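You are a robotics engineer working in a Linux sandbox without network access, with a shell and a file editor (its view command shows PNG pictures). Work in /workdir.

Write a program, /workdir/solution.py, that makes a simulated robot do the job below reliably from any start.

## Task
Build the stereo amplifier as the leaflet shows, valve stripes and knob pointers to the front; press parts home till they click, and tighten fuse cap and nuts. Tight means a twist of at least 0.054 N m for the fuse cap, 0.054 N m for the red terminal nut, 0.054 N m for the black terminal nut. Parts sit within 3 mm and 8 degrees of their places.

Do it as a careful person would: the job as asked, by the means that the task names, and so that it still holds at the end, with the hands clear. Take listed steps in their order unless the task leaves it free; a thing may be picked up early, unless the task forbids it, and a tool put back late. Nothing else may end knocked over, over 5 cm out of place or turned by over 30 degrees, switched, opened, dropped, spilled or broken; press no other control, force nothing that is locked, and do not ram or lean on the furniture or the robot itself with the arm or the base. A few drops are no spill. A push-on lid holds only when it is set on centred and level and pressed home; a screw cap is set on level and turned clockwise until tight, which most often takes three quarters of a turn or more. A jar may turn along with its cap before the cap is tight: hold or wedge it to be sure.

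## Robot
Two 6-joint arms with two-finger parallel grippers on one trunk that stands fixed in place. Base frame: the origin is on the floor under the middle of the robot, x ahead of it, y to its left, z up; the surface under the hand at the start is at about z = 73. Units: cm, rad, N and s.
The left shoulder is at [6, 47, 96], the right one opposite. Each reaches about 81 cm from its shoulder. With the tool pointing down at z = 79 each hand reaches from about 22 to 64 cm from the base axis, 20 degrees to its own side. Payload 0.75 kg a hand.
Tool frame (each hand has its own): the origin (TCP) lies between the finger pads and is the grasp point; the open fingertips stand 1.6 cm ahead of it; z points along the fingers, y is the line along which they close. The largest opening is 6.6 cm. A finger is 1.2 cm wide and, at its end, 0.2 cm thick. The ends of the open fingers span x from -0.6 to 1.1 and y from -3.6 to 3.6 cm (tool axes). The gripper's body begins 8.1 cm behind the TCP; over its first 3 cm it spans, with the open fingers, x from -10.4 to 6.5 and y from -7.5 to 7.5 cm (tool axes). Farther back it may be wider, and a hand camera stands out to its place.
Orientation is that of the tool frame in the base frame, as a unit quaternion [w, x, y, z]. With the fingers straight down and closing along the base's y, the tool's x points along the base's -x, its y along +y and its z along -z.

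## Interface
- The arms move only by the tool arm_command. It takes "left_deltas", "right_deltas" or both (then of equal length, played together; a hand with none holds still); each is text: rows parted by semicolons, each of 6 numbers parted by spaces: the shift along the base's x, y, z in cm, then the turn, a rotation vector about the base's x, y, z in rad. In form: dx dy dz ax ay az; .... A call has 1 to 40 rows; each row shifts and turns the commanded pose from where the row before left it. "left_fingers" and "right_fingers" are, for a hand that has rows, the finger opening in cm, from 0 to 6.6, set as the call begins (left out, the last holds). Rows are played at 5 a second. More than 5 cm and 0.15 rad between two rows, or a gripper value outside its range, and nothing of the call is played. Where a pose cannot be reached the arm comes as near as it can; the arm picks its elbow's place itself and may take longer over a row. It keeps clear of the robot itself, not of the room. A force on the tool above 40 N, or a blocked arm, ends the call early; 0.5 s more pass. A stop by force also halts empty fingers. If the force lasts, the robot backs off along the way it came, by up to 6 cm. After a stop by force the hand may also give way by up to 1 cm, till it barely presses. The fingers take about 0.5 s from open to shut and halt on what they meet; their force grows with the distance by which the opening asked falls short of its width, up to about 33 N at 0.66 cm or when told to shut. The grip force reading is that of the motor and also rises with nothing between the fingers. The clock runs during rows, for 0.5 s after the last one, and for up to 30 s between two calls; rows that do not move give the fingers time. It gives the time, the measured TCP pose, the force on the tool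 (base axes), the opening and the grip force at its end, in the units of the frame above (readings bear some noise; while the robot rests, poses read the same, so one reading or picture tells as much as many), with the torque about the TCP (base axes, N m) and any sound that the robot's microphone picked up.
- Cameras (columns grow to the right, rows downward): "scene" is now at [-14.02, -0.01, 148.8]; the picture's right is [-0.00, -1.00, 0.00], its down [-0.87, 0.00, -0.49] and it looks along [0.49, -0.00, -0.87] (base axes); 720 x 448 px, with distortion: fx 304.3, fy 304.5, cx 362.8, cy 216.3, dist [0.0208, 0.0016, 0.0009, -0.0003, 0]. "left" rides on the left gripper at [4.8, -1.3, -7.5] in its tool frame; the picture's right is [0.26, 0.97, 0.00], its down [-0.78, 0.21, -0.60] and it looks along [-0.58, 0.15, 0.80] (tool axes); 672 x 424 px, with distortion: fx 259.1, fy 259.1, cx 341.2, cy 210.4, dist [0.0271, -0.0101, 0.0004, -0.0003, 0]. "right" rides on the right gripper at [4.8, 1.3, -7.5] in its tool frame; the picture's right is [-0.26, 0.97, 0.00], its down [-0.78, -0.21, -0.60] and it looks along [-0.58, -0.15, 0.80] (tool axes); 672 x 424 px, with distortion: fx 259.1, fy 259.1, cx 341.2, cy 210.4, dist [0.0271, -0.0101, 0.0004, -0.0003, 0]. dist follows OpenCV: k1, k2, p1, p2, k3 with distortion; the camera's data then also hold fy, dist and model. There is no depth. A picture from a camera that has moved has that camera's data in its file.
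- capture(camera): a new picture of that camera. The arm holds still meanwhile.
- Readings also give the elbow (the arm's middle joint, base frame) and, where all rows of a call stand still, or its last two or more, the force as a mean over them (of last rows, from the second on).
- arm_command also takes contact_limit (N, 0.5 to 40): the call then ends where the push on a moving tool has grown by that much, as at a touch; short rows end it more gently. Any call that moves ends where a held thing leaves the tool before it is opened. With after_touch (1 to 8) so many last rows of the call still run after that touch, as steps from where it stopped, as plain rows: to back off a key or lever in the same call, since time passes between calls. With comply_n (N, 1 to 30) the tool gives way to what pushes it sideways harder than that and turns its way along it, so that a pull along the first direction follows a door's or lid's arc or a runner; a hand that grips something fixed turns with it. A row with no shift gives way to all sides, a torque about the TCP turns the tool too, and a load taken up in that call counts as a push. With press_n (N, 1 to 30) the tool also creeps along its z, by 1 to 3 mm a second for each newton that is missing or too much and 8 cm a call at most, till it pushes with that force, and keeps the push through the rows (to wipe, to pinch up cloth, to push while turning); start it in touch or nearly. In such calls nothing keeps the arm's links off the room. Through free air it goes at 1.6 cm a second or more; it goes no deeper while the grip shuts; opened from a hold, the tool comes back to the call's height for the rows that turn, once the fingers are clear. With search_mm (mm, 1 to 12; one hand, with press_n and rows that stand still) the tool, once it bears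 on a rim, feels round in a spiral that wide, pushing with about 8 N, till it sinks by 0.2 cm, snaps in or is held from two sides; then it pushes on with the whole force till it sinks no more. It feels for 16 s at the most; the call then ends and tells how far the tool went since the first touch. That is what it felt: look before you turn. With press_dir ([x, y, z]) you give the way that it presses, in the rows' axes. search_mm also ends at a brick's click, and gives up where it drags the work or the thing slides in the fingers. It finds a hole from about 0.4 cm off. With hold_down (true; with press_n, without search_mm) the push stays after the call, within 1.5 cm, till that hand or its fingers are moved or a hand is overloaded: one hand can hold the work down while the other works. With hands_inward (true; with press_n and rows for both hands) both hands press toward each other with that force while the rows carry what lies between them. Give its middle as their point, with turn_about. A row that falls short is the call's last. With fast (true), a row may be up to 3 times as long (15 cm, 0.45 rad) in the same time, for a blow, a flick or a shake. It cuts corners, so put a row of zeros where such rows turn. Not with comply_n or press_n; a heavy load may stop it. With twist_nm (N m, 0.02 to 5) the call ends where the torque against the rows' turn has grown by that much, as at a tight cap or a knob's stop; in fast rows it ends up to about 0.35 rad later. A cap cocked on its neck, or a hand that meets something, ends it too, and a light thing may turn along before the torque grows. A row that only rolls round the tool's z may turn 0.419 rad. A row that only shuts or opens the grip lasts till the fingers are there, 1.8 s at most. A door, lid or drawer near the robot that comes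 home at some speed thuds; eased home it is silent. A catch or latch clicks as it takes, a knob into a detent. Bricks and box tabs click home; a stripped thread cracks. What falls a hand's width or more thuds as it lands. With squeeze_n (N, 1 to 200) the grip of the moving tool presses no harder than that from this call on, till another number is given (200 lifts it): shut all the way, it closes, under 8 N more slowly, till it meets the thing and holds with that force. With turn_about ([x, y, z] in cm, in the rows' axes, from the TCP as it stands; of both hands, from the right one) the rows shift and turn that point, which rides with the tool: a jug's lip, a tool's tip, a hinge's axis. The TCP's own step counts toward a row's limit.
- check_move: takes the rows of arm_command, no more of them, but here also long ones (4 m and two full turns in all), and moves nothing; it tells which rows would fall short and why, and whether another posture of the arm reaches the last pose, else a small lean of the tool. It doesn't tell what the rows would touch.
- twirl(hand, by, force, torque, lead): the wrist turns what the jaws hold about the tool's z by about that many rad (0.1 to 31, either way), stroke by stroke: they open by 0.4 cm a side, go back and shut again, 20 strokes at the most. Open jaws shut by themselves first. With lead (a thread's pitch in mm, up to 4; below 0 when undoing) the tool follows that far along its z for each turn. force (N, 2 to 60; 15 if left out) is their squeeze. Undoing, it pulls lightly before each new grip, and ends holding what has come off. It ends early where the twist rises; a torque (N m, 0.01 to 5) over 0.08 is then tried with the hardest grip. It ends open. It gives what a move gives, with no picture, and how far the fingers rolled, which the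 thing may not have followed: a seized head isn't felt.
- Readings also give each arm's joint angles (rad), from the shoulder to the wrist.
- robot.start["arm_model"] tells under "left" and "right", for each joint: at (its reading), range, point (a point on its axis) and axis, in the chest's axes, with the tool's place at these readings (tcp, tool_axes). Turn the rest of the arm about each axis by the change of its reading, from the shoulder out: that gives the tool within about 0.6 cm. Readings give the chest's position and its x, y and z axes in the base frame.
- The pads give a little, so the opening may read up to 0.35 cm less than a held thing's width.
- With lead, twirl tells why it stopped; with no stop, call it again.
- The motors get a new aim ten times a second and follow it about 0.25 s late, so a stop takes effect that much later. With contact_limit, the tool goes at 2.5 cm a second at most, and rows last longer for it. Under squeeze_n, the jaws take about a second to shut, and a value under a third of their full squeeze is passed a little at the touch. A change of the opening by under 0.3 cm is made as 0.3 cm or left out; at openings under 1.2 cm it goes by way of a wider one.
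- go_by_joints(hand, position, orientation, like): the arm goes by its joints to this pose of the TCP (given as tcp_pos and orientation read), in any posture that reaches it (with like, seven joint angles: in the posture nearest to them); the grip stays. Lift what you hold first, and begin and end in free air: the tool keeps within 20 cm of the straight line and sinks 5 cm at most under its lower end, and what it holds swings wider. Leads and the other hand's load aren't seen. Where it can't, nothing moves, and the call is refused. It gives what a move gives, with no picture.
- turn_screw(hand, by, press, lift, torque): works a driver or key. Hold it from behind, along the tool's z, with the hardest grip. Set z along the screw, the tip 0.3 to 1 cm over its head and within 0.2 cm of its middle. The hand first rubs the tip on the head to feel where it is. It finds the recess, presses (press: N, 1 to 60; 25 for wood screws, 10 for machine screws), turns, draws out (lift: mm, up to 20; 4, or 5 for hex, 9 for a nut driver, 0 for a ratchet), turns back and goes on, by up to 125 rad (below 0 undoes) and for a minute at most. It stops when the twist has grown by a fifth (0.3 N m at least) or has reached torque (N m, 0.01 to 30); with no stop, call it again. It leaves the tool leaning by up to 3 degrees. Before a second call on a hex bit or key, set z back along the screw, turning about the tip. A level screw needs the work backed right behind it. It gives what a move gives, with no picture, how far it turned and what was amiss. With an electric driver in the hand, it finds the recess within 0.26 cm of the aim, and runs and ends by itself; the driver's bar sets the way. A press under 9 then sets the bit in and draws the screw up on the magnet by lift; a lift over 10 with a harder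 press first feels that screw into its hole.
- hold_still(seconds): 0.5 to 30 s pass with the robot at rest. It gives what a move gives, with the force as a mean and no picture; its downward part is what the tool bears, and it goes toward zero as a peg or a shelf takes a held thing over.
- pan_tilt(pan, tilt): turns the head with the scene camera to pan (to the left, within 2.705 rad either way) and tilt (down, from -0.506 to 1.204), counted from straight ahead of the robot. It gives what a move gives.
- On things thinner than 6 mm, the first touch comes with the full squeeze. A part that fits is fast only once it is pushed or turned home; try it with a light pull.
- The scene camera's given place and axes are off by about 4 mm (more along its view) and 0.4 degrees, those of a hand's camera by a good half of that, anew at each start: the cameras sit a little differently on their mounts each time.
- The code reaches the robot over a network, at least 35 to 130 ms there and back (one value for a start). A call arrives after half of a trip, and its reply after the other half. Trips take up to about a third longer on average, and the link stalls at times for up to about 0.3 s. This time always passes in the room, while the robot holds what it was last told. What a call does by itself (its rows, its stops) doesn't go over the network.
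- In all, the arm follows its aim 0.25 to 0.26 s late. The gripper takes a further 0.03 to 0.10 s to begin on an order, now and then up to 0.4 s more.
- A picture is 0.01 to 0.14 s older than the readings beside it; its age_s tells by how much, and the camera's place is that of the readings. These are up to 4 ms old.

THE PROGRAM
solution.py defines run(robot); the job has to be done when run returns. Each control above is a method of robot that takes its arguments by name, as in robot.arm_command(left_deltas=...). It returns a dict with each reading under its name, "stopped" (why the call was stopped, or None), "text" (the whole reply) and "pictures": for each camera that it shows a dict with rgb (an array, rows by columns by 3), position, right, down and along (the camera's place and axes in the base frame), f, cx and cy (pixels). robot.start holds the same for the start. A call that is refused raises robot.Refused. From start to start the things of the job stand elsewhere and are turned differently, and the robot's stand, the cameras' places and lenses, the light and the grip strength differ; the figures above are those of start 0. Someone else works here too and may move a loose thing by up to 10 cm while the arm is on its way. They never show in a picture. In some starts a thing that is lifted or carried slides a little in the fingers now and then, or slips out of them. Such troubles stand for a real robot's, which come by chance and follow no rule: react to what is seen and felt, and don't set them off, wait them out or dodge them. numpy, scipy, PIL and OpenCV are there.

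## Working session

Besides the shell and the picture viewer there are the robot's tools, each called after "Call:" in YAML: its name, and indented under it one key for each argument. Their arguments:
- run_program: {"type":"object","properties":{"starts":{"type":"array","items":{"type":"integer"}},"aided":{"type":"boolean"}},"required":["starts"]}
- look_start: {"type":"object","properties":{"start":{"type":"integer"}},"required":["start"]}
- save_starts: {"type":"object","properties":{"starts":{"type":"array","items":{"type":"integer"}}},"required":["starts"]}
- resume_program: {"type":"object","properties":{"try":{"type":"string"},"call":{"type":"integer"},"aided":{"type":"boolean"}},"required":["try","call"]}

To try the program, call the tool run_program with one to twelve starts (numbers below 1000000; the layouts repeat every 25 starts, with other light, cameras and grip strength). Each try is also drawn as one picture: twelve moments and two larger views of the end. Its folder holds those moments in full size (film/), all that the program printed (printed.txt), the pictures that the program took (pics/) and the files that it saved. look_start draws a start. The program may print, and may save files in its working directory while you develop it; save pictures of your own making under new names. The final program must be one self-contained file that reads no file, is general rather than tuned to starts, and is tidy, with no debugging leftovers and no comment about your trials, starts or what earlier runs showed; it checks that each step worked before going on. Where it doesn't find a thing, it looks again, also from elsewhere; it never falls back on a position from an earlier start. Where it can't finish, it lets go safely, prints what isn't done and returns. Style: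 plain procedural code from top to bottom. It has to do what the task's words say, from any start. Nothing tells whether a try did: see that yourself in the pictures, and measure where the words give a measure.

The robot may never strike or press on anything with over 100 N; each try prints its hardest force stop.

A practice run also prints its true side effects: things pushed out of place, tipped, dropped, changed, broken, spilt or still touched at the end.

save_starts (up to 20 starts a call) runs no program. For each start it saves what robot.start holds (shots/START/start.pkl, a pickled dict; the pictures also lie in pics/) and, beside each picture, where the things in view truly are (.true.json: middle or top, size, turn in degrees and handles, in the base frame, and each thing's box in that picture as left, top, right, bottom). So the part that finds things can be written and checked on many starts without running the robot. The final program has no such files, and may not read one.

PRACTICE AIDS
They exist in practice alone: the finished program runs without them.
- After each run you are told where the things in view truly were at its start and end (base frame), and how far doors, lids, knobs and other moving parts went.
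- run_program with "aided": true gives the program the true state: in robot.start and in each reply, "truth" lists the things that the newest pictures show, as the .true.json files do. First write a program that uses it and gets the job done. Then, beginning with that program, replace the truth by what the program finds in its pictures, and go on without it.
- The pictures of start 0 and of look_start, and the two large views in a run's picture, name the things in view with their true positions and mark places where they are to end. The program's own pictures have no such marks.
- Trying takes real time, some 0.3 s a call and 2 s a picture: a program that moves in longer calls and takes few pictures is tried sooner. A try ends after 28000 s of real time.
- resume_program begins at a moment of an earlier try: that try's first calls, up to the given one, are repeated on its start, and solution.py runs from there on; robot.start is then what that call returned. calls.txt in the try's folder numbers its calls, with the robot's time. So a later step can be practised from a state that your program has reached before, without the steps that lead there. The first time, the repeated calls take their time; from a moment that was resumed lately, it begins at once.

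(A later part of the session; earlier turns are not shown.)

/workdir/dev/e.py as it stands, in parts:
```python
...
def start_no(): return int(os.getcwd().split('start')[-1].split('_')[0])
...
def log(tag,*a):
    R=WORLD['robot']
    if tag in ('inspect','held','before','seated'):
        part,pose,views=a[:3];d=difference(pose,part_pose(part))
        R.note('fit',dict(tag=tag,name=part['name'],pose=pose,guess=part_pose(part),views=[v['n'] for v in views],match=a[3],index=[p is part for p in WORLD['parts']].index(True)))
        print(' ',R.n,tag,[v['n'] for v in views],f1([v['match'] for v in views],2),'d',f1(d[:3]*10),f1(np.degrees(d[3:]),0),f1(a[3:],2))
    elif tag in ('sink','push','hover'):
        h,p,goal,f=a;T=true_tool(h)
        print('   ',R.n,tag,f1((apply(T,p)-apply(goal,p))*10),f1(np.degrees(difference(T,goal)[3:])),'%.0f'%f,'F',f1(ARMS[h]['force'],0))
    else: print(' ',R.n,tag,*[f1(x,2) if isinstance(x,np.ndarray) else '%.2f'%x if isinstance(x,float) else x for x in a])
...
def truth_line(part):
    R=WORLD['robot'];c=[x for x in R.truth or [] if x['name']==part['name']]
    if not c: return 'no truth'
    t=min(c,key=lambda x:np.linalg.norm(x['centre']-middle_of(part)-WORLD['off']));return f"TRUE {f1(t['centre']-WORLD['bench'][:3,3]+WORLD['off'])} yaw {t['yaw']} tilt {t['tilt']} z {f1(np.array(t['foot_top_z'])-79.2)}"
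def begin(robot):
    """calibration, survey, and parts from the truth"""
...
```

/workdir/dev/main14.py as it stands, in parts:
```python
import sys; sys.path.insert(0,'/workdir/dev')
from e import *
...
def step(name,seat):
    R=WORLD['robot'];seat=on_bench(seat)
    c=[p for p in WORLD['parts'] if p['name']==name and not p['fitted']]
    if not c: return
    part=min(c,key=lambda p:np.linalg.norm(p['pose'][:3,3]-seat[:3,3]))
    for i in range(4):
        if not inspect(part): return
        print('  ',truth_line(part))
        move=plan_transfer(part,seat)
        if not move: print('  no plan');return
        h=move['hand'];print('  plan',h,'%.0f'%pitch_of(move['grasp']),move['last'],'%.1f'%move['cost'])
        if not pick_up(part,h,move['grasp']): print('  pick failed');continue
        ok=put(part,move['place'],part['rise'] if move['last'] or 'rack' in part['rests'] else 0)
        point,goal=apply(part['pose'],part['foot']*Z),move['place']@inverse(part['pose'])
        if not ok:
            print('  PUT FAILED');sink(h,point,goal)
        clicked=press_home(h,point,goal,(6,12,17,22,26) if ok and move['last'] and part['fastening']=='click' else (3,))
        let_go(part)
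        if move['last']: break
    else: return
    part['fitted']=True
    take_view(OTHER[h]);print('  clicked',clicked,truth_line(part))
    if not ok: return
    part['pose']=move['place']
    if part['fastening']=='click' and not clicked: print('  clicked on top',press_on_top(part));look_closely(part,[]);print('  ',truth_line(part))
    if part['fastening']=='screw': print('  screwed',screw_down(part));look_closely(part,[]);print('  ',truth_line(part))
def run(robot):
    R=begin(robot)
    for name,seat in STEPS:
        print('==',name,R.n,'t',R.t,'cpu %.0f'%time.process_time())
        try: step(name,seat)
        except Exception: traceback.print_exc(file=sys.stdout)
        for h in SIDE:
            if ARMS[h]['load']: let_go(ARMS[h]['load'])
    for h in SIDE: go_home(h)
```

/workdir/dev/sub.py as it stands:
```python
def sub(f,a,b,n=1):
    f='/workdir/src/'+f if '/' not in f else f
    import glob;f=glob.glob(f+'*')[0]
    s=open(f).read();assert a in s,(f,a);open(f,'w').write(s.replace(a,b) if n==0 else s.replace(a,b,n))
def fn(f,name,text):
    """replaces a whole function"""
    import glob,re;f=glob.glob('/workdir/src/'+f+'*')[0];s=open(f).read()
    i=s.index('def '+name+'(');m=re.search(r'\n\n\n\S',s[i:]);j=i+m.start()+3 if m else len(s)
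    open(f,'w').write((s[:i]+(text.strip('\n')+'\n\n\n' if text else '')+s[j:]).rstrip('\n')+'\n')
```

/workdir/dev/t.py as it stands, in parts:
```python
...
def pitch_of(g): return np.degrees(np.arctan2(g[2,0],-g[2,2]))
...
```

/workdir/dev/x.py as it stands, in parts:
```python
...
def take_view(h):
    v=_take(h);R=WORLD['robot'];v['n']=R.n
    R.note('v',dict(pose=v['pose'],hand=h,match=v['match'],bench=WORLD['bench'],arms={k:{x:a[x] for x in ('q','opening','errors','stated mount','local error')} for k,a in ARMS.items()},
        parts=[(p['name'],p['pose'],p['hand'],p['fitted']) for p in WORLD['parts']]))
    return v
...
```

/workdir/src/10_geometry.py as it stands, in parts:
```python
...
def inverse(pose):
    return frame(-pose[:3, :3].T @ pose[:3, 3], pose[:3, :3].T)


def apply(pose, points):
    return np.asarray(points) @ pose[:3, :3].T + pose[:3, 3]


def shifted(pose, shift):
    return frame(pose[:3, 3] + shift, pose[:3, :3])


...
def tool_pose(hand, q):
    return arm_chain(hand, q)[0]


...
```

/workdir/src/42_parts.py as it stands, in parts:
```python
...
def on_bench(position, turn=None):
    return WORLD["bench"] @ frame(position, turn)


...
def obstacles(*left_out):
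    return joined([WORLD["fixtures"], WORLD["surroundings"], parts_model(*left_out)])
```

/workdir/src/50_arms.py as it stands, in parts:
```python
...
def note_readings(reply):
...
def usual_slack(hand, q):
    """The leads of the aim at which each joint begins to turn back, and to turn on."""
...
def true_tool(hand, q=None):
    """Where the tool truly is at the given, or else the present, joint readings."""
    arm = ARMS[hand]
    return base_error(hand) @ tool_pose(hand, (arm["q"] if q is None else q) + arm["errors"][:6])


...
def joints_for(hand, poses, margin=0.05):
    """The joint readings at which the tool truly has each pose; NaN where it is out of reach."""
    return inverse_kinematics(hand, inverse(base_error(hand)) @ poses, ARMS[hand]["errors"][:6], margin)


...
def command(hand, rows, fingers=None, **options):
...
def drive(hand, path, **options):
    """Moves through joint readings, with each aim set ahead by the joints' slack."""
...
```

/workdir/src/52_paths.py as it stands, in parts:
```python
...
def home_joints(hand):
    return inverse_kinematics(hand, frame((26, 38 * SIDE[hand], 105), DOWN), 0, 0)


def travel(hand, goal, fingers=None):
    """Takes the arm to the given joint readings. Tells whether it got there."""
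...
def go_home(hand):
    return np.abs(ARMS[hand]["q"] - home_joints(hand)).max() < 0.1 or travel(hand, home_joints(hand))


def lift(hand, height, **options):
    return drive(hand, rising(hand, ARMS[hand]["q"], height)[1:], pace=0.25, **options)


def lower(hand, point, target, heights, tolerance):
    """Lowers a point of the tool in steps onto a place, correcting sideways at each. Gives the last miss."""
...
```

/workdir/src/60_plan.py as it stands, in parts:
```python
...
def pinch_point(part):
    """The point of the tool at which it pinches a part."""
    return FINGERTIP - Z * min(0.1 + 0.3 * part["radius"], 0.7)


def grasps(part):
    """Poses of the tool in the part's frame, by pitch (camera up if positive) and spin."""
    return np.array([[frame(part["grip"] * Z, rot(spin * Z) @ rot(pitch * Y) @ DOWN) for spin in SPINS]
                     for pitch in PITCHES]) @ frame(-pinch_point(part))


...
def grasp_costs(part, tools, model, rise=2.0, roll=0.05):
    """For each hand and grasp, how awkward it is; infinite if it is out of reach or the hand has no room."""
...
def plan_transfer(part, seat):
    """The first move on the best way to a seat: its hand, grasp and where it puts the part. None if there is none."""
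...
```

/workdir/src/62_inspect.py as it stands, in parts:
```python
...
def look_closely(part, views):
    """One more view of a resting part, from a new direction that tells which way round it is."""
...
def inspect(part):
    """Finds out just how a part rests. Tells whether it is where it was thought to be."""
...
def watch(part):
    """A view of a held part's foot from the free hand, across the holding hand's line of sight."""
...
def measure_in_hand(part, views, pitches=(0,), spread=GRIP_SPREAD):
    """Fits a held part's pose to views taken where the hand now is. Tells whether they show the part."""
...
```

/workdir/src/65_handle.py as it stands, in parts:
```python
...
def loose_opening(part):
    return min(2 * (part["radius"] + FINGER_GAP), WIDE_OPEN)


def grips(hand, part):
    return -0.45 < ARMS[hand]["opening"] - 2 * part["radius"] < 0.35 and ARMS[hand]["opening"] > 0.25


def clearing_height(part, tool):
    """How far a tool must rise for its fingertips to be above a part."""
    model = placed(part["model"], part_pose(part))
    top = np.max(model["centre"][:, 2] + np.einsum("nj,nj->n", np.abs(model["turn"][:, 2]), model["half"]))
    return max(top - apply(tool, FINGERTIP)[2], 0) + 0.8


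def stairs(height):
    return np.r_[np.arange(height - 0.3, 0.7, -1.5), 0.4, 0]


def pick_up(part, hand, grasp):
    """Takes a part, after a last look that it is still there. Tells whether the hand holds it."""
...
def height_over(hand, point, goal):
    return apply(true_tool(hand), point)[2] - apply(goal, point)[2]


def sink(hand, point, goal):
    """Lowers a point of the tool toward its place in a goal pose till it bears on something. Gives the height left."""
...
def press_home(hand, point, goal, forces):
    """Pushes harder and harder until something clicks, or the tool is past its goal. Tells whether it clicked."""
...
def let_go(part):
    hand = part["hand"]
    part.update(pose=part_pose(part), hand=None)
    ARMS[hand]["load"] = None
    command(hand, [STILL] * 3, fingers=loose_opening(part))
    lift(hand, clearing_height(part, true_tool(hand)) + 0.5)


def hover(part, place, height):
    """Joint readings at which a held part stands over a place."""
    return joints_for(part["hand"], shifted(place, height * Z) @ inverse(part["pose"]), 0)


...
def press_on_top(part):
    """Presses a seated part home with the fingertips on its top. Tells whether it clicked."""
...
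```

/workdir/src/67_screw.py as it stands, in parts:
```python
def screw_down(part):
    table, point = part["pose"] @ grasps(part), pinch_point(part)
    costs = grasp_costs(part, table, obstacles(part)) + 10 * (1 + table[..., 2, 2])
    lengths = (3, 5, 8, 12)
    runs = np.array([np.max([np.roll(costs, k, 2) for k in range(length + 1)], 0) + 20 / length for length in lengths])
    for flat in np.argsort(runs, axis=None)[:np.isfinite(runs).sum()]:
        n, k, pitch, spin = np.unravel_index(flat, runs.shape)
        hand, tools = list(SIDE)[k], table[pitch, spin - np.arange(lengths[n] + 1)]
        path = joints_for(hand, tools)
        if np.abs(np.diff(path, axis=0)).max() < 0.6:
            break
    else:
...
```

```bash
cd /workdir
python3 - <<'E'
import sys; sys.path.insert(0,'/workdir/dev')
from sub import *
sub('/workdir/dev/e.py',"elif tag in ('sink','push','hover'):","elif tag in ('sink','push','hover','search'):")
sub('67_',"lengths = (3, 5, 8, 12)","lengths = (3, 5, 8, 12, 16, 20)")
E
cat > solution.py <<'E'
import sys; sys.path.insert(0,'/workdir/dev')
from e import *
import traceback
rng=np.random.default_rng(start_no())
def put(part,place,rise):
    hand=part['hand'];arm=ARMS[hand]
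    measure_in_hand(part,[take_view(hand)],(-0.3,0,0.3))
    if not travel(hand,hover(part,place,rise+1.5)): return False
    watched=watch(part)
    measure_in_hand(part,[take_view(hand)]+([watched] if watched else []))
    for attempt in range(3):
        q=hover(part,place,rise+0.8)
        if np.isnan(q[0]) or not grips(hand,part): return False
        drive(hand,[q],pace=0.4,rest=2)
        if watched: measure_in_hand(part,[take_view(hand),take_view(OTHER[hand])],spread=0.6*GRIP_SPREAD)
        point=apply(part['pose'],part['foot']*Z);goal=place@inverse(part['pose'])
        off=rot(rng.uniform(0,6.3)*Z)@X*(.2 if attempt==0 else 0)
        lower(hand,point,apply(place,part['foot']*Z)+off,(rise+.4,rise+0.2,),0.08)
        log('hover',hand,point,goal,0)
        r=command(hand,[STILL]*5,press_n=8,press_dir=[0,0,-1],search_mm=5)
        log('search',hand,point,goal,r['t'])
        command(hand,[STILL]*3);log('search',hand,point,goal,0)
        arm.update(aim=arm['q'],slack=usual_slack(hand,arm['q']),heading=np.zeros(6))
        if watched: measure_in_hand(part,[take_view(hand),take_view(OTHER[hand])],spread=0.6*GRIP_SPREAD)
        if height_over(hand,point,goal)<rise-.25 or ('small' in part['name'] and attempt): return True
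        lift(hand,2.0,rest=2)
    return False
def screw_down(part):
    table, point = part["pose"] @ grasps(part), pinch_point(part)
    costs = grasp_costs(part, table, obstacles(part)) + 10 * (1 + table[..., 2, 2])
    lengths = (3, 5, 8, 12, 16, 20)
    runs = np.array([np.max([np.roll(costs, k, 2) for k in range(length + 1)], 0) + 60 / length for length in lengths])
    for flat in np.argsort(runs, axis=None)[:np.isfinite(runs).sum()]:
        n, k, pitch, spin = np.unravel_index(flat, runs.shape)
        hand, tools = list(SIDE)[k], table[pitch, spin - np.arange(lengths[n] + 1)]
        path = joints_for(hand, tools)
        if np.abs(np.diff(path, axis=0)).max() < 0.6: break
    else: return False
    log("screw", hand, np.degrees(PITCHES[pitch]), lengths[n])
    height = clearing_height(part, tools[0])
    if not (go_home(OTHER[hand]) and travel(hand, joints_for(hand, shifted(tools[0], height * Z)), loose_opening(part))): return False
    lower(hand, point, apply(tools[0], point), stairs(height), 0.08);tight=0
    for stroke in range(1 + 24*13 // lengths[n]):
        command(hand, [STILL] * 5, fingers=0, squeeze_n=(12,6,12,25)[tight])
        reply = drive(hand, list(path[1:] if not tight else path[1:4]),**({} if tight else dict(twist_nm=.1)))
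        log("stroke", -np.array(reply[hand + "_torque"]) @ tool_pose(hand, ARMS[hand]["q"])[:3, 2],float(ARMS[hand]['q'][5]-path[0][5]), apply(true_tool(hand), point) - apply(tools[0], point), ARMS[hand]["opening"], ARMS[hand]["force"])
        command(hand, [STILL] * 2, fingers=loose_opening(part))
        k=np.argmin(np.abs(path-ARMS[hand]['q']).sum(1))
        if reply['stopped'] or tight: tight+=1
        if tight==4: break
        drive(hand, list(path[max(k-1,0)::-1]), rest=1)
        lower(hand, point, apply(tools[0], point), (0,), 0.1)
    lift(hand, height + 1)
    return tight
def step(name,seat):
    R=WORLD['robot'];seat=on_bench(seat)
    c=[p for p in WORLD['parts'] if p['name']==name and not p['fitted'] and (p['pose'][2,2]>.9 or 'jewel' in name or 'capa' in name)]
    if not c: return
    part=min(c,key=lambda p:np.linalg.norm(p['pose'][:3,3]-seat[:3,3]))
    for i in range(3):
        if not inspect(part): return
        move=plan_transfer(part,seat)
        if not move: print('  no plan');return
        h=move['hand'];print('  plan',h,'%.0f'%pitch_of(move['grasp']),move['last'],'%.1f'%move['cost'])
        if not pick_up(part,h,move['grasp']): print('  pick failed');continue
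        ok=put(part,move['place'],part['rise']) if move['last'] or 'rack' in part['rests'] else L.put(part,move['place'],0)
        point,goal=apply(part['pose'],part['foot']*Z),move['place']@inverse(part['pose'])
        if not ok:
            print('  PUT FAILED');sink(h,point,goal)
        clicked=press_home(h,point,goal,(12,17,22,26,30) if ok and move['last'] and part['fastening']=='click' else (3,))
        let_go(part)
        if move['last']: break
    else: return
    part['fitted']=True
    take_view(OTHER[h]);print('  clicked',clicked,truth_line(part))
    if not ok: return
    part['pose']=move['place']
    if part['fastening']=='click' and not clicked: print('  clicked on top',press_on_top(part));look_closely(part,[]);print('  ',truth_line(part))
    if part['fastening']=='screw': print('  screwed',screw_down(part));look_closely(part,[]);print('  ',truth_line(part))
def run(robot):
    R=begin(robot)
    for h in SIDE:
        T=tool_pose(h,home_joints(h)+[.1,0,0,0,0,0]);q=Rotation.from_matrix(T[:3,:3]).as_quat()
        r=R.go_by_joints(hand=h,position=T[:3,3].tolist(),orientation=np.roll(q,1).tolist());note_readings(r);print('gbj',(ARMS[h]['q']-home_joints(h))*1e3)
        ARMS[h]['aim']=home_joints(h)+[.1,0,0,0,0,0]
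    for k in (0,11,9,15,12,2,3):
        name,seat=STEPS[k]
        print('==',name,R.n,'t',R.t,'cpu %.0f'%time.process_time())
        try: step(name,seat)
        except Exception: traceback.print_exc(file=sys.stdout)
        for h in SIDE:
            if ARMS[h]['load']: let_go(ARMS[h]['load'])
    for h in SIDE: go_home(h)
E
```

```text
(no output)
```

Call:
run_program:
  starts: [1,2,3,6,7,8]
  aided: true

```text
start 1: the program ran to its end; ended at 782 s after 385 calls; force stops 0; side effects: none; picture: runs/016_start1/film.png
truly, at the start (base frame, cm): cartridge fuse middle [60.7, -35.5, 75.6], turned -90.0 degrees; output valve middle [60.7, 39.0, 78.9], turned -115.0 degrees; rectifier valve middle [60.7, 24.0, 79.4], turned -70.0 degrees; output valve middle [60.7, 31.5, 78.9], turned -55.0 degrees; small driver valve middle [60.7, -23.0, 77.3], turned -75.0 degrees; valve shield middle [55.8, -20.6, 75.4], turned 36.0 degrees; smoothing capacitor middle [48.6, 31.2, 75.5], turned 59.0 degrees; output transformer middle [48.1, 45.2, 76.4], turned 90.0 degrees; pointer knob middle [42.7, 33.5, 75.0], turned -50.0 degrees; small driver valve middle [60.7, -29.5, 77.3], turned -120.0 degrees; valve shield middle [39.8, -17.7, 75.4], turned -9.0 degrees; smoothing capacitor middle [39.2, 17.3, 75.5], turned 66.0 degrees; output transformer middle [56.4, -44.6, 76.5], turned -90.0 degrees; pointer knob middle [42.7, 25.5, 75.0], turned -145.0 degrees; red terminal nut middle [44.8, -27.8, 74.8], turned -135.0 degrees; black terminal nut middle [39.2, -45.8, 73.8], turned -110.0 degrees
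truly, at the end (base frame, cm): output valve middle [60.7, 39.0, 78.9], turned -115.0 degrees; rectifier valve middle [60.7, 24.0, 79.4], turned -70.0 degrees; output valve middle [53.4, -10.5, 84.2], turned -88.0 degrees; small driver valve middle [66.0, -25.6, 75.0], turned -88.0 degrees; valve shield middle [55.7, -20.6, 75.4], turned 36.0 degrees; smoothing capacitor middle [48.6, 31.2, 75.5], turned 59.0 degrees; output transformer middle [48.0, 45.3, 76.4], turned 90.0 degrees; pointer knob middle [42.7, 33.5, 75.0], turned -50.0 degrees; small driver valve middle [50.8, -5.4, 82.3], turned -90.0 degrees; valve shield middle [39.8, -17.7, 75.4], turned -9.0 degrees; smoothing capacitor middle [60.4, -7.0, 82.2], turned -115.0 degrees; output transformer middle [56.4, -44.7, 76.5], turned -90.0 degrees; pointer knob middle [42.7, 25.5, 75.0], turned -145.0 degrees; red terminal nut middle [52.8, 19.9, 74.8], turned 81.0 degrees; black terminal nut middle [39.2, -45.8, 73.8], turned -110.0 degrees; fuse cap middle [53.8, -26.6, 75.0], turned -81.0 degrees

start 2: the program ran to its end; ended at 1480 s after 689 calls; force stops 0; side effects: none; picture: runs/016_start2/film.png
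truly, at the start (base frame, cm): cartridge fuse middle [55.7, -35.5, 75.6], turned -90.0 degrees; output valve middle [55.7, 39.0, 78.9], turned -115.0 degrees; rectifier valve middle [55.7, 24.0, 79.4], turned -70.0 degrees; output valve middle [55.7, 31.5, 78.9], turned -55.0 degrees; small driver valve middle [55.7, -23.0, 77.3], turned -75.0 degrees; valve shield middle [49.7, -20.2, 75.4], turned 151.0 degrees; smoothing capacitor middle [49.4, 27.3, 75.5], turned -45.0 degrees; output transformer middle [41.4, 42.3, 76.6], turned 82.0 degrees; pointer knob middle [37.7, 33.5, 75.0], turned -50.0 degrees; small driver valve middle [55.7, -29.5, 77.3], turned -120.0 degrees; valve shield middle [36.2, -9.3, 75.4], turned -112.0 degrees; smoothing capacitor middle [49.1, 20.2, 75.5], turned 14.0 degrees; output transformer middle [31.9, -35.2, 76.6], turned 134.0 degrees; pointer knob middle [38.2, 23.7, 75.0], turned 149.0 degrees; red terminal nut middle [37.7, -27.1, 74.8], turned -33.0 degrees; black terminal nut middle [65.4, -37.8, 73.8], turned 100.0 degrees
truly, at the end (base frame, cm): cartridge fuse middle [41.5, 1.2, 80.8], turned 5.0 degrees; output valve middle [55.7, 39.0, 78.9], turned -115.0 degrees; rectifier valve middle [55.7, 24.0, 79.4], turned -70.0 degrees; output valve middle [48.4, -10.5, 84.2], turned -91.0 degrees; small driver valve middle [55.7, -23.0, 77.3], turned -75.0 degrees; valve shield middle [49.9, -19.8, 75.4], turned 68.0 degrees; smoothing capacitor middle [49.6, 27.1, 75.5], turned -35.0 degrees; output transformer middle [41.4, 42.3, 76.6], turned 83.0 degrees; pointer knob middle [37.7, 33.5, 75.0], turned -50.0 degrees; small driver valve middle [55.7, -29.5, 77.3], turned -120.0 degrees; valve shield middle [36.2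, -9.3, 75.4], turned -35.0 degrees; smoothing capacitor middle [34.3, 5.5, 75.5], turned 121.0 degrees; output transformer middle [31.9, -35.2, 76.6], turned 135.0 degrees; pointer knob middle [38.2, 23.7, 75.0], turned 149.0 degrees; red terminal nut middle [39.7, -32.0, 74.8], turned -25.0 degrees; black terminal nut middle [65.4, -37.8, 73.8], turned 100.0 degrees

start 3: the program ran to its end; ended at 620 s after 305 calls; force stops 0; side effects: none; picture: runs/016_start3/film.png
truly, at the start (base frame, cm): cartridge fuse middle [45.7, -25.5, 75.6], turned -90.0 degrees; output valve middle [45.7, 49.0, 78.9], turned -115.0 degrees; rectifier valve middle [45.7, 34.0, 79.4], turned -70.0 degrees; output valve middle [45.7, 41.5, 78.9], turned -55.0 degrees; small driver valve middle [45.7, -13.0, 77.3], turned -75.0 degrees; valve shield middle [32.4, -15.6, 75.4], turned -70.0 degrees; smoothing capacitor middle [37.0, 42.1, 75.5], turned 16.0 degrees; output transformer middle [32.2, 52.3, 76.6], turned 89.0 degrees; pointer knob middle [27.7, 43.5, 75.0], turned -50.0 degrees; small driver valve middle [45.7, -19.5, 77.3], turned -120.0 degrees; valve shield middle [39.5, -21.9, 75.4], turned -36.0 degrees; smoothing capacitor middle [25.1, 24.4, 75.5], turned -25.0 degrees; output transformer middle [53.2, -37.0, 75.6], turned 39.0 degrees; pointer knob middle [29.4, 36.8, 75.0], turned -156.0 degrees; red terminal nut middle [30.5, -21.7, 74.8], turned -33.0 degrees; black terminal nut middle [31.5, -33.6, 74.8], turned -44.0 degrees
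truly, at the end (base frame, cm): cartridge fuse middle [30.4, 12.4, 79.5], turned -144.0 degrees; output valve middle [45.7, 49.0, 78.9], turned -115.0 degrees; rectifier valve middle [45.7, 34.0, 79.4], turned -70.0 degrees; output valve middle [38.4, -0.5, 84.0], turned -90.0 degrees; small driver valve middle [35.8, 15.2, 82.3], turned -89.0 degrees; valve shield middle [32.8, -15.7, 75.4], turned -5.0 degrees; smoothing capacitor middle [37.1, 42.4, 75.5], turned 79.0 degrees; output transformer middle [32.2, 52.3, 76.6], turned 89.0 degrees; pointer knob middle [27.7, 43.5, 75.0], turned -50.0 degrees; small driver valve middle [35.7, 4.6, 82.3], turned -87.0 degrees; valve shield middle [39.6, -21.8, 75.4], turned 50.0 degrees; smoothing capacitor middle [25.1, 24.2, 75.5], turned -78.0 degrees; output transformer middle [53.2, -37.0, 75.6], turned 39.0 degrees; pointer knob middle [29.4, 36.8, 75.0], turned -156.0 degrees; red terminal nut middle [36.6, 25.0, 81.3], turned -113.0 degrees; black terminal nut middle [31.5, -33.6, 74.8], turned -44.0 degrees

start 6: the program ran to its end; ended at 529 s after 272 calls; force stops 0; side effects: none; picture: runs/016_start6/film.png
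truly, at the start (base frame, cm): cartridge fuse middle [45.7, -25.5, 75.6], turned -90.0 degrees; output valve middle [45.7, 49.0, 78.9], turned -115.0 degrees; rectifier valve middle [45.7, 34.0, 79.4], turned -70.0 degrees; output valve middle [45.7, 41.5, 78.9], turned -55.0 degrees; small driver valve middle [45.7, -13.0, 77.3], turned -75.0 degrees; valve shield middle [40.8, -22.2, 75.4], turned 13.0 degrees; smoothing capacitor middle [39.7, 38.8, 75.5], turned 75.0 degrees; output transformer middle [31.9, 52.6, 76.6], turned 94.0 degrees; pointer knob middle [27.7, 43.5, 75.0], turned -50.0 degrees; small driver valve middle [45.7, -19.5, 77.3], turned -120.0 degrees; valve shield middle [30.8, -12.4, 75.4], turned -19.0 degrees; smoothing capacitor middle [25.2, 26.2, 75.5], turned 8.0 degrees; output transformer middle [48.9, -40.2, 75.6], turned -34.0 degrees; pointer knob middle [27.7, 35.5, 75.0], turned -145.0 degrees; red terminal nut middle [24.4, -2.1, 74.8], turned -14.0 degrees; black terminal nut middle [36.3, -35.6, 73.8], turned -130.0 degrees
truly, at the end (base frame, cm): cartridge fuse middle [32.7, 4.6, 79.5], turned 109.0 degrees; output valve middle [45.7, 49.0, 78.9], turned -115.0 degrees; rectifier valve middle [45.7, 34.0, 79.4], turned -70.0 degrees; output valve middle [38.4, -0.5, 84.0], turned -88.0 degrees; small driver valve middle [36.0, 15.3, 82.4], turned -90.0 degrees; valve shield middle [40.8, -22.2, 75.4], turned 13.0 degrees; smoothing capacitor middle [39.7, 38.8, 75.5], turned 75.0 degrees; output transformer middle [31.9, 52.6, 76.6], turned 95.0 degrees; pointer knob middle [27.7, 43.5, 75.0], turned -50.0 degrees; small driver valve middle [35.6, 4.7, 82.4], turned -90.0 degrees; valve shield middle [30.8, -12.4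, 75.4], turned -19.0 degrees; smoothing capacitor middle [26.1, 19.0, 75.5], turned 7.0 degrees; output transformer middle [48.9, -40.2, 75.6], turned -34.0 degrees; pointer knob middle [27.7, 35.5, 75.0], turned -145.0 degrees; red terminal nut middle [39.3, 25.1, 80.0], turned 96.0 degrees; black terminal nut middle [36.3, -35.6, 73.8], turned -130.0 degrees

start 7: the program ran to its end; ended at 1091 s after 513 calls; force stops 0; side effects: none; picture: runs/016_start7/film.png
truly, at the start (base frame, cm): cartridge fuse middle [60.7, -35.5, 75.6], turned -90.0 degrees; output valve middle [60.7, 39.0, 78.9], turned -115.0 degrees; rectifier valve middle [60.7, 24.0, 79.4], turned -70.0 degrees; output valve middle [60.7, 31.5, 78.9], turned -55.0 degrees; small driver valve middle [60.7, -23.0, 77.3], turned -75.0 degrees; valve shield middle [53.0, -22.4, 75.4], turned 83.0 degrees; smoothing capacitor middle [53.9, 30.9, 75.5], turned 50.0 degrees; output transformer middle [52.1, 42.7, 76.7], turned 90.0 degrees; pointer knob middle [42.7, 33.5, 75.0], turned -50.0 degrees; small driver valve middle [60.7, -29.5, 77.3], turned -120.0 degrees; valve shield middle [54.8, -30.5, 75.4], turned 41.0 degrees; smoothing capacitor middle [52.0, 24.2, 75.5], turned -7.0 degrees; output transformer middle [40.4, -41.8, 76.6], turned -98.0 degrees; pointer knob middle [42.7, 25.5, 75.0], turned -145.0 degrees; red terminal nut middle [47.1, -28.2, 74.8], turned -69.0 degrees; black terminal nut middle [48.3, -47.3, 73.8], turned -64.0 degrees
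truly, at the end (base frame, cm): cartridge fuse middle [47.0, 0.0, 80.8], turned -129.0 degrees; output valve middle [60.7, 39.0, 78.9], turned -115.0 degrees; rectifier valve middle [60.7, 24.0, 79.4], turned -70.0 degrees; output valve middle [53.4, -10.5, 84.2], turned -91.0 degrees; small driver valve middle [64.4, -21.1, 75.1], turned 17.0 degrees; valve shield middle [53.3, -22.1, 75.4], turned 52.0 degrees; smoothing capacitor middle [54.1, 31.1, 75.5], turned 55.0 degrees; output transformer middle [52.1, 42.8, 76.7], turned 90.0 degrees; pointer knob middle [42.7, 33.5, 75.0], turned -50.0 degrees; small driver valve middle [60.7, -29.6, 77.3], turned -120.0 degrees; valve shield middle [54.9, -30.5, 75.4], turned 13.0 degrees; smoothing capacitor middle [60.4, -7.0, 82.1], turned -107.0 degrees; output transformer middle [40.4, -41.8, 76.6], turned -98.0 degrees; pointer knob middle [42.7, 25.5, 75.0], turned -145.0 degrees; red terminal nut middle [47.1, -28.2, 74.8], turned -69.0 degrees; black terminal nut middle [48.3, -47.3, 73.8], turned -64.0 degrees

start 8: the program ran to its end; ended at 834 s after 425 calls; force stops 0; side effects: none; picture: runs/016_start8/film.png
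truly, at the start (base frame, cm): cartridge fuse middle [55.7, -35.5, 75.6], turned -90.0 degrees; output valve middle [55.7, 39.0, 78.9], turned -115.0 degrees; rectifier valve middle [55.7, 24.0, 79.4], turned -70.0 degrees; output valve middle [55.7, 31.5, 78.9], turned -55.0 degrees; small driver valve middle [55.7, -23.0, 77.3], turned -75.0 degrees; valve shield middle [45.6, -21.8, 75.4], turned -164.0 degrees; smoothing capacitor middle [45.4, 32.0, 75.5], turned -95.0 degrees; output transformer middle [64.2, 36.9, 76.3], turned 0.0 degrees; pointer knob middle [37.7, 33.5, 75.0], turned -50.0 degrees; small driver valve middle [55.7, -29.5, 77.3], turned -120.0 degrees; valve shield middle [47.0, -27.9, 75.4], turned -116.0 degrees; smoothing capacitor middle [34.9, 7.1, 75.5], turned -39.0 degrees; output transformer middle [27.2, -21.9, 76.2], turned -180.0 degrees; pointer knob middle [37.4, 26.6, 75.0], turned 178.0 degrees; red terminal nut middle [52.5, -35.3, 74.8], turned 122.0 degrees; black terminal nut middle [55.8, -46.9, 73.8], turned 29.0 degrees
truly, at the end (base frame, cm): cartridge fuse middle [41.0, 0.8, 80.8], turned -99.0 degrees; output valve middle [55.7, 39.0, 78.9], turned -117.0 degrees; rectifier valve middle [55.7, 24.0, 79.4], turned -70.0 degrees; output valve middle [46.1, -21.2, 77.3], turned -77.0 degrees; small driver valve middle [43.6, 10.3, 80.3], turned -149.0 degrees; valve shield middle [44.1, -22.3, 75.4], turned -163.0 degrees; smoothing capacitor middle [45.4, 32.0, 75.5], turned -95.0 degrees; output transformer middle [64.4, 37.0, 76.3], turned 0.0 degrees; pointer knob middle [37.7, 33.5, 75.0], turned -50.0 degrees; small driver valve middle [45.8, -5.3, 82.3], turned -88.0 degrees; valve shield middle [47.0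, -28.0, 75.4], turned -116.0 degrees; smoothing capacitor middle [55.4, -7.0, 82.1], turned -116.0 degrees; output transformer middle [27.1, -21.9, 76.1], turned 180.0 degrees; pointer knob middle [37.4, 26.6, 75.0], turned 178.0 degrees; red terminal nut middle [51.6, 12.7, 80.0], turned -105.0 degrees; black terminal nut middle [55.8, -46.9, 73.8], turned 29.0 degrees
```

```bash
cd /workdir; grep -v -E "inspect|before|held|grip" runs/016_start3/out.txt | sed -e 's/  */ /g' | cut -c1-330 | head -90
```

```text
parts 17
gbj [93.499 7.928 2.144 0.426 -1.103 -3.854]
gbj [95.628 -0.003 3.722 -1.602 -0.545 -0.854]
== cartridge fuse 63 t 145.3 cpu 11
 plan right -25 True 1.3
 85 hover [1.6 1.8 18.6] [-2.8 2.1 0.1] 0 F [1 0 2]
 86 search [-4.2 10.7 6.3] [-1.7 0.7 -0.2] 192 F [-2 -6 3]
 87 search [-4.2 10.7 6.3] [-1.7 0.7 -0.2] 0 F [-2 -6 3]
 90 push [-5.0 7.0 10.1] [0.3 0.1 0.3] 3 F [4 18 1]
 91 push [-4.2 8.3 12.6] [0.5 -0.1 0.4] 0 F [-1 -3 -4]
 clicked False TRUE [-8.0 2.4 0.3] yaw -144.0 tilt 90 z [0.0 0.7]
== small driver valve 94 t 199.3 cpu 14
 plan right -35 True 2.7
 125 hover [-0.1 1.9 9.1] [1.6 0.0 -0.3] 0 F [-3 -3 3]
 [126] ['the right tool went since the first touch: [-0.18, -0.58, -0.54]']
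 126 search [-0.1 -0.8 3.2] [4.1 -1.1 -1.0] 285 F [-3 -4 7]
 127 search [-0.2 -1.0 3.2] [4.0 -1.1 -1.0] 0 F [-3 -4 7]
 130 push [0.0 -0.2 3.7] [-0.1 0.2 -0.0] 12 F [-3 -4 12]
 [131] ['heard: snap']
 131 push [-0.5 -1.0 0.4] [-0.6 0.1 0.3] 17 F [0 2 16]
 132 push [-0.5 -1.4 0.6] [-0.9 0.2 0.1] 0 F [-3 -1 -3]
 clicked True TRUE [-2.6 5.2 3.1] yaw -89.0 tilt 1 z [0.3 6.0]
== smoothing capacitor 135 t 295.3 cpu 20
== output valve 140 t 309.2 cpu 21
 plan left -15 True 0.9
 167 hover [1.5 -2.5 16.4] [0.4 0.3 -0.3] 0 F [-6 9 -2]
 [168] ['the left tool went since the first touch: [-0.65, 0.26, -0.15]']
 168 search [-2.3 -5.2 12.7] [-1.2 -0.3 -0.5] 371 F [3 -10 10]
 169 search [-2.3 -5.2 12.6] [-1.4 -0.1 -0.3] 0 F [3 -8 10]
 177 hover [0.4 -0.1 15.1] [-2.2 -0.9 -0.4] 0 F [-4 5 1]
 178 search [1.7 -4.4 2.0] [-3.4 -1.7 -0.3] 385 F [3 -5 7]
 179 search [1.6 -4.5 2.0] [-3.5 -1.7 -0.3] 0 F [4 -6 6]
 182 push [0.1 -0.2 2.2] [0.1 0.2 0.0] 12 F [5 -8 11]
 183 push [0.3 -0.2 2.0] [-0.0 0.1 0.0] 17 F [6 -10 14]
 184 push [0.3 -0.2 2.1] [-0.2 0.2 0.1] 22 F [6 -8 16]
 185 push [0.2 0.1 2.3] [-0.1 -0.0 -0.0] 26 F [6 -10 18]
 186 push [0.1 0.4 2.2] [-0.0 0.0 -0.0] 30 F [3 -4 18]
 187 push [-0.1 -0.3 4.5] [0.0 0.1 -0.0] 0 F [-4 6 -4]
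 clicked False TRUE [-0.0 -10.5 5.0] yaw -90.0 tilt 0 z [0.3 9.6]
 192 top right -15.00
 195 sink [0.5 0.3 2.8] [-1.3 0.7 0.4] -5 F [3 6 5]
 196 sink [0.0 0.5 2.9] [-1.3 0.6 0.4] 3 F [-2 -5 3]
 197 sink [1.2 2.1 2.8] [-0.5 0.1 0.4] 2 F [5 8 12]
 198 push [0.2 0.3 7.5] [0.0 -0.3 0.3] 8 F [2 4 13]
 199 push [0.0 -0.7 7.3] [-0.2 -0.1 0.3] 16 F [1 -0 17]
 200 push [0.1 -0.8 7.3] [-0.2 -0.1 0.3] 22 F [3 3 20]
 [201] ['heard: snap']
 201 push [-0.2 -1.3 6.2] [-0.3 -0.1 0.3] 27 F [3 4 26]
 202 push [-0.5 -0.9 6.4] [-0.3 -0.2 0.4] 0 F [4 7 3]
 clicked on top True
 TRUE [-0.0 -10.5 4.8] yaw -90.0 tilt 0 z [0.2 9.5]
== small driver valve 205 t 421.6 cpu 28
 plan right 25 True 1.4
 229 hover [2.2 0.8 8.2] [0.8 -2.0 -0.1] 0 F [1 -1 3]
 [230] ['the right tool went since the first touch: [-0.49, -0.42, -0.43]']
 230 search [-1.5 -1.4 3.3] [2.2 -3.4 0.4] 480 F [1 -4 6]
 231 search [-1.5 -1.3 3.3] [2.2 -3.4 0.4] 0 F [-0 -4 8]
 234 push [-1.1 -0.6 4.0] [-0.1 -0.1 -0.0] 12 F [-0 -6 13]
 [235] ['heard: snap']
 235 push [-2.1 -1.0 1.0] [-0.3 0.4 -0.3] 17 F [0 -3 14]
 236 push [-2.2 -1.1 1.1] [-0.3 0.5 -0.4] 0 F [0 -6 -1]
 clicked True TRUE [-2.7 -5.4 3.1] yaw -87.0 tilt 3 z [0.3 6.0]
== pilot lamp jewel 239 t 488.8 cpu 32
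== red terminal nut 239 t 488.8 cpu 32
 plan right 0 False 4.7
 263 hover [0.8 1.0 2.2] [1.1 0.2 0.0] 0 F [1 5 1]
 264 sink [0.1 -0.9 -0.8] [1.1 0.2 0.0] -10 F [1 4 1]
 265 sink [0.4 -0.4 -1.5] [1.4 0.1 -0.0] -3 F [2 3 15]
 266 sink [0.5 0.1 -1.8] [1.5 0.1 -0.2] 7 F [1 -4 20]
 267 push [0.5 0.1 -1.5] [0.9 0.2 -0.1] 3 F [-4 -13 12]
 268 push [1.0 4.7 -1.5] [1.9 0.0 0.0] 0 F [1 5 0]
 plan left 0 True 0.7
 292 hover [-2.2 0.9 12.6] [0.3 -1.6 -0.0] 0 F [1 -1 3]
 [293] ['the left tool went since the first touch: [-0.01, -0.01, -0.18]']
 293 search [-0.2 0.5 3.7] [0.2 -2.8 0.4] 603 F [-4 8 15]
 294 search [-0.3 0.4 3.7] [0.2 -2.8 0.3] 0 F [-4 9 15]
 297 push [0.2 0.2 5.1] [0.0 0.1 -0.1] 3 F [-6 10 17]
 298 push [0.0 0.1 5.2] [0.0 0.2 0.1] 0 F [-5 8 4]
 clicked False TRUE [-1.8 15.0 2.1] yaw -113.0 tilt 0 z [1.3 2.9]
 301 screw left 0.00 20
 screwed False
 TRUE [-1.8 15.0 2.1] yaw -113.0 tilt 0 z [1.3 2.9]
```

```bash
cd /workdir && for s in 1 2 6 7 8; do echo "#### $s"; grep -v -E "inspect|before|held|grip|push|sink|gbj" runs/016_start$s/out.txt | grep -v -E "search.* 0 F" | sed -e 's/  */ /g' -e 's/ F \[.*//' -e "s/\['the .* tool went since the first touch://" -e 's/\(hover\|search\) \(\[[^]]*\]\).*/\1\2/' | awk '/^==/{printf "\n"} {printf "%s;", $0}' | cut -c1-520; echo; done
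```

```text
#### 1
parts 17;
== cartridge fuse 64 t 159.0 cpu 11; plan right -25 True 1.5; 87 hover[-1.9 -0.7 19.2]; [88]  [-0.08, -0.24, -0.15]']; 88 search[0.5 0.0 -2.6]; clicked False TRUE [-6.5 0.0 1.6] yaw -92.0 tilt 0 z [0.0 3.2];
== small driver valve 96 t 219.5 cpu 13; plan right -35 True 2.5; PUT FAILED; clicked False TRUE [7.3 -29.5 -1.9] yaw -120.0 tilt 0 z [-4.7 0.9];
== smoothing capacitor 126 t 274.7 cpu 16; plan left -90 False 7.5; 148 hover[-0.2 -0.3 2.0]; plan right 60 True 3.0; PUT FAILED; clicked False TRUE [7.0 -7.0 3.0] yaw -115.0 tilt 0 z [0.1 5.9];
== output valve 187 t 382.6 cpu 21; plan left 60 True 4.7; 212 hover[2.4 -0.5 15.1]; 213 search[-0.2 0.4 1.6]; clicked False TRUE [-0.0 -10.5 5.0] yaw -88.0 tilt 0 z [0.3 9.6]; clicked on top False; TRUE [-0.0 -10.5 5.0] yaw -88.0 tilt 0 z [0.3 9.6];
== small driver valve 230 t 464.8 cpu 24; plan right 35 True 2.3; 268 hover[1.0 1.9 9.0]; [269]  [-0.29, -0.4, -0.43]']; 269 search[2.7 1.6 2.9]; [274] ['heard: snap']; clicked True TRUE [-2.6 -5.4 3.1] yaw -90.0 tilt 1 z [0.3 6.0];
== pilot lamp jewel 278 t 570.7 cpu 30;
== red terminal nut 278 t 570.7 cpu 30; plan right -15 False 5.6; 301 hover[-0.3 0.2 2.3]; plan left -15 True 1.3; pick failed; plan left -15 True 1.2; PUT FAILED; clicked False TRUE [-0.6 19.9 -4.4] yaw 81.0 tilt 0 z [-5.2 -3.6];

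#### 2
parts 17;
== cartridge fuse 65 t 149.8 cpu 11; plan right -15 True 1.1; 86 hover[-0.5 2.3 18.5]; 87 search[-4.1 12.6 -3.5]; clicked False TRUE [-6.8 1.2 1.6] yaw 5.0 tilt 0 z [0.0 3.2];
== small driver valve 95 t 210.8 cpu 15;
== smoothing capacitor 127 t 276.6 cpu 16; plan left 90 False 8.1; 149 hover[-0.1 -0.2 2.0]; plan right 60 True 2.6; pick failed; plan right 60 True 2.6; pick failed;
== output valve 175 t 368.7 cpu 20; plan left 53 True 3.6; 230 hover[0.0 2.0 15.5]; 231 search[-1.5 1.4 6.0]; clicked False TRUE [-0.0 -10.5 5.0] yaw -91.0 tilt 0 z [0.3 9.6]; clicked on top False; TRUE [-0.0 -10.5 5.0] yaw -91.0 tilt 0 z [0.3 9.6];
== small driver valve 264 t 539.5 cpu 24; plan right -15 True 1.3; pick failed; plan right -15 True 1.3; pick failed; plan right 25 True 1.3; pick failed;
== pilot lamp jewel 648 t 1385.2 cpu 44;
== red terminal nut 648 t 1385.2 cpu 44;

#### 6
parts 17;
== cartridge fuse 63 t 124.3 cpu 11; plan right -25 True 1.4; 84 hover[-1.9 -0.8 18.1]; 85 search[-0.4 -1.5 6.1]; clicked False TRUE [-5.7 -5.4 0.3] yaw 109.0 tilt 90 z [-0.1 0.7];
== small driver valve 93 t 173.6 cpu 13; plan right -45 True 2.8; 123 hover[-1.2 1.6 8.5]; [124]  [-0.11, -0.64, -0.56]']; 124 search[-0.5 -1.9 2.3]; [128] ['heard: snap']; clicked True TRUE [-2.3 5.2 3.2] yaw -90.0 tilt 6 z [0.3 6.1];
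== smoothing capacitor 132 t 255.5 cpu 18;
== output valve 137 t 271.7 cpu 19; plan left -15 True 0.9; 162 hover[-1.1 1.7 14.6]; [163]  [0.14, -0.25, -0.23]']; 163 search[2.3 -6.4 10.4]; clicked False TRUE [-0.0 -10.5 5.0] yaw -90.0 tilt 0 z [0.3 9.6]; 177 top left -15.00; [191] ['heard: snap']; clicked on top True; TRUE [-0.0 -10.5 4.8] yaw -88.0 tilt 0 z [0.2 9.5];
== small driver valve 196 t 374.1 cpu 23; plan right 25 True 1.4; 225 hover[-1.7 1.2 8.0]; [226]  [-0.75, -0.39, -0.53]']; 226 search[-8.0 -2.2 3.0]; [230] ['heard: snap']; clicked True TRUE [-2.8 -5.3 3.2] yaw -90.0 tilt 4 z [0.3 6.0];
== pilot lamp jewel 234 t 447.1 cpu 27;
== red terminal nut 234 t 447.1 cpu 27; plan left 0 True 0.8; 259 hover[2.2 -0.2 12.5]; 260 search[14.2 -0.6 -0.9]; clicked False TRUE [0.9 15.1 0.8] yaw 96.0 tilt 90 z [-0.4 2.0]; 268 screw left 0.00 20; screwed False; TRUE [0.9 15.1 0.8] yaw 96.0 tilt 90 z [-0.4 2.0];

#### 7
parts 17;
== cartridge fuse 64 t 148.2 cpu 12; plan right -25 True 1.5; 89 hover[-1.0 -1.0 19.1]; [90]  [-0.03, -0.16, -0.14]']; 90 search[0.6 0.3 -3.7]; clicked False TRUE [-6.4 0.0 1.6] yaw -129.0 tilt 0 z [0.0 3.2];
== small driver valve 98 t 210.5 cpu 14; plan right -35 True 2.7; pick failed;
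== smoothing capacitor 123 t 263.3 cpu 18; plan left -68 False 8.6; 142 hover[0.1 0.3 1.9]; plan right -45 True 2.8; 176 hover[1.1 -1.0 12.4]; [177]  [0.06, 0.82, -0.08]']; 177 search[8.0 11.4 10.7]; 189 hover[0.3 0.2 14.1]; [190]  [0.06, 0.32, -0.25]']; 190 search[6.8 7.3 9.5]; 203 hover[-0.2 -0.0 13.7]; 204 search[-2.5 -3.2 2.7]; clicked False TRUE [7.0 -7.0 3.0] yaw -107.0 tilt 0 z [0.1 5.9]; 220 top right -35.00; [228] ['heard: snap']; clicked on top True; TRUE [7.0 -7.0 2.9] yaw -107.0 tilt 0 z [0.0 5.8];
== output valve 233 t 479.6 cpu 25; plan left 60 True 4.6; 269 hover[-0.9 2.0 15.7]; 270 search[-1.1 0.5 5.8]; clicked False TRUE [-0.0 -10.5 5.0] yaw -91.0 tilt 0 z [0.3 9.6]; clicked on top False; TRUE [-0.0 -10.5 5.0] yaw -91.0 tilt 0 z [0.3 9.6];
== small driver valve 318 t 647.2 cpu 31;
== pilot lamp jewel 351 t 718.6 cpu 32;
== red terminal nut 351 t 718.6 cpu 32; plan right -15 False 5.7; pick failed;

#### 8
parts 17;
== cartridge fuse 64 t 150.3 cpu 10; plan right -15 True 1.1; 89 hover[-0.8 1.4 17.8]; 90 search[-3.7 14.1 4.8]; clicked False TRUE [-7.4 0.8 1.6] yaw -99.0 tilt 0 z [0.0 3.2];
== small driver valve 98 t 211.9 cpu 14; plan right -35 True 1.9; 131 hover[2.0 -0.0 8.1]; [132]  [0.16, 0.6, -0.47]']; 132 search[5.6 9.8 2.9]; clicked False TRUE [-4.7 10.3 1.0] yaw -148.0 tilt 90 z [-0.4 2.5]; 146 top left -15.00; clicked on top False; TRUE [-4.7 10.3 1.0] yaw -148.0 tilt 90 z [-0.4 2.5];
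== smoothing capacitor 158 t 335.3 cpu 21; plan right 68 True 2.6; 184 hover[-0.3 1.7 13.8]; 185 search[0.9 1.5 0.6]; [192] ['heard: snap']; clicked True TRUE [7.0 -7.0 2.9] yaw -116.0 tilt 0 z [0.0 5.8];
== output valve 196 t 400.7 cpu 23; plan left 53 True 3.6; 226 hover[1.2 -2.4 17.1]; [227]  [-0.58, 0.27, -0.26]']; 227 search[-1.1 -5.9 11.9]; 237 hover[-0.6 0.1 15.0]; [238]  [0.42, -0.17, -0.24]']; 238 search[7.2 -6.3 11.1]; 247 hover[-0.2 0.1 15.0]; [248]  [0.35, -0.13, -0.25]']; 248 search[7.7 -6.8 11.1]; PUT FAILED; clicked False TRUE [-2.3 -21.0 -1.9] yaw -76.0 tilt 122 z [-6.0 2.3];
== small driver valve 264 t 541.0 cpu 29; plan right 15 True 1.2; 289 hover[-1.9 0.5 9.9]; [290]  [-0.03, -0.31, -0.57]']; 290 search[-0.2 -0.3 2.3]; clicked False TRUE [-2.5 -5.2 3.5] yaw -86.0 tilt 3 z [0.7 6.4]; 304 top right -15.00; [317] ['heard: snap']; clicked on top True; TRUE [-2.6 -5.3 3.1] yaw -88.0 tilt 1 z [0.3 5.9];
== pilot lamp jewel 321 t 655.2 cpu 34;
== red terminal nut 321 t 655.2 cpu 34; plan right 0 False 5.5; 344 hover[0.0 0.1 1.6]; plan left -15 True 1.5; 377 hover[-1.0 1.6 13.1]; 378 search[0.4 -0.1 5.2]; clicked False TRUE [-1.8 15.0 2.1] yaw -105.0 tilt 0 z [1.3 2.9]; 386 screw left 0.00 20; 393 stroke 0.04 -5.20 [0.49 -0.21 0.99] 1.66 [8.30 -6.80 -3.30]; 401 stroke -0.01 -0.30 [0.42 -0.43 1.25] 0.00 [0.20 -0.20 -0.30]; 407 stroke -0.05 -0.79 [0.27 -0.21 0.71] 0.00 [-4.60 3.50 -1.60]; 413 stroke -0.03 -0.47 [0.47 -0.38 1.25] 0.00 [0.30 0.00 0.30]; 420 s
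```

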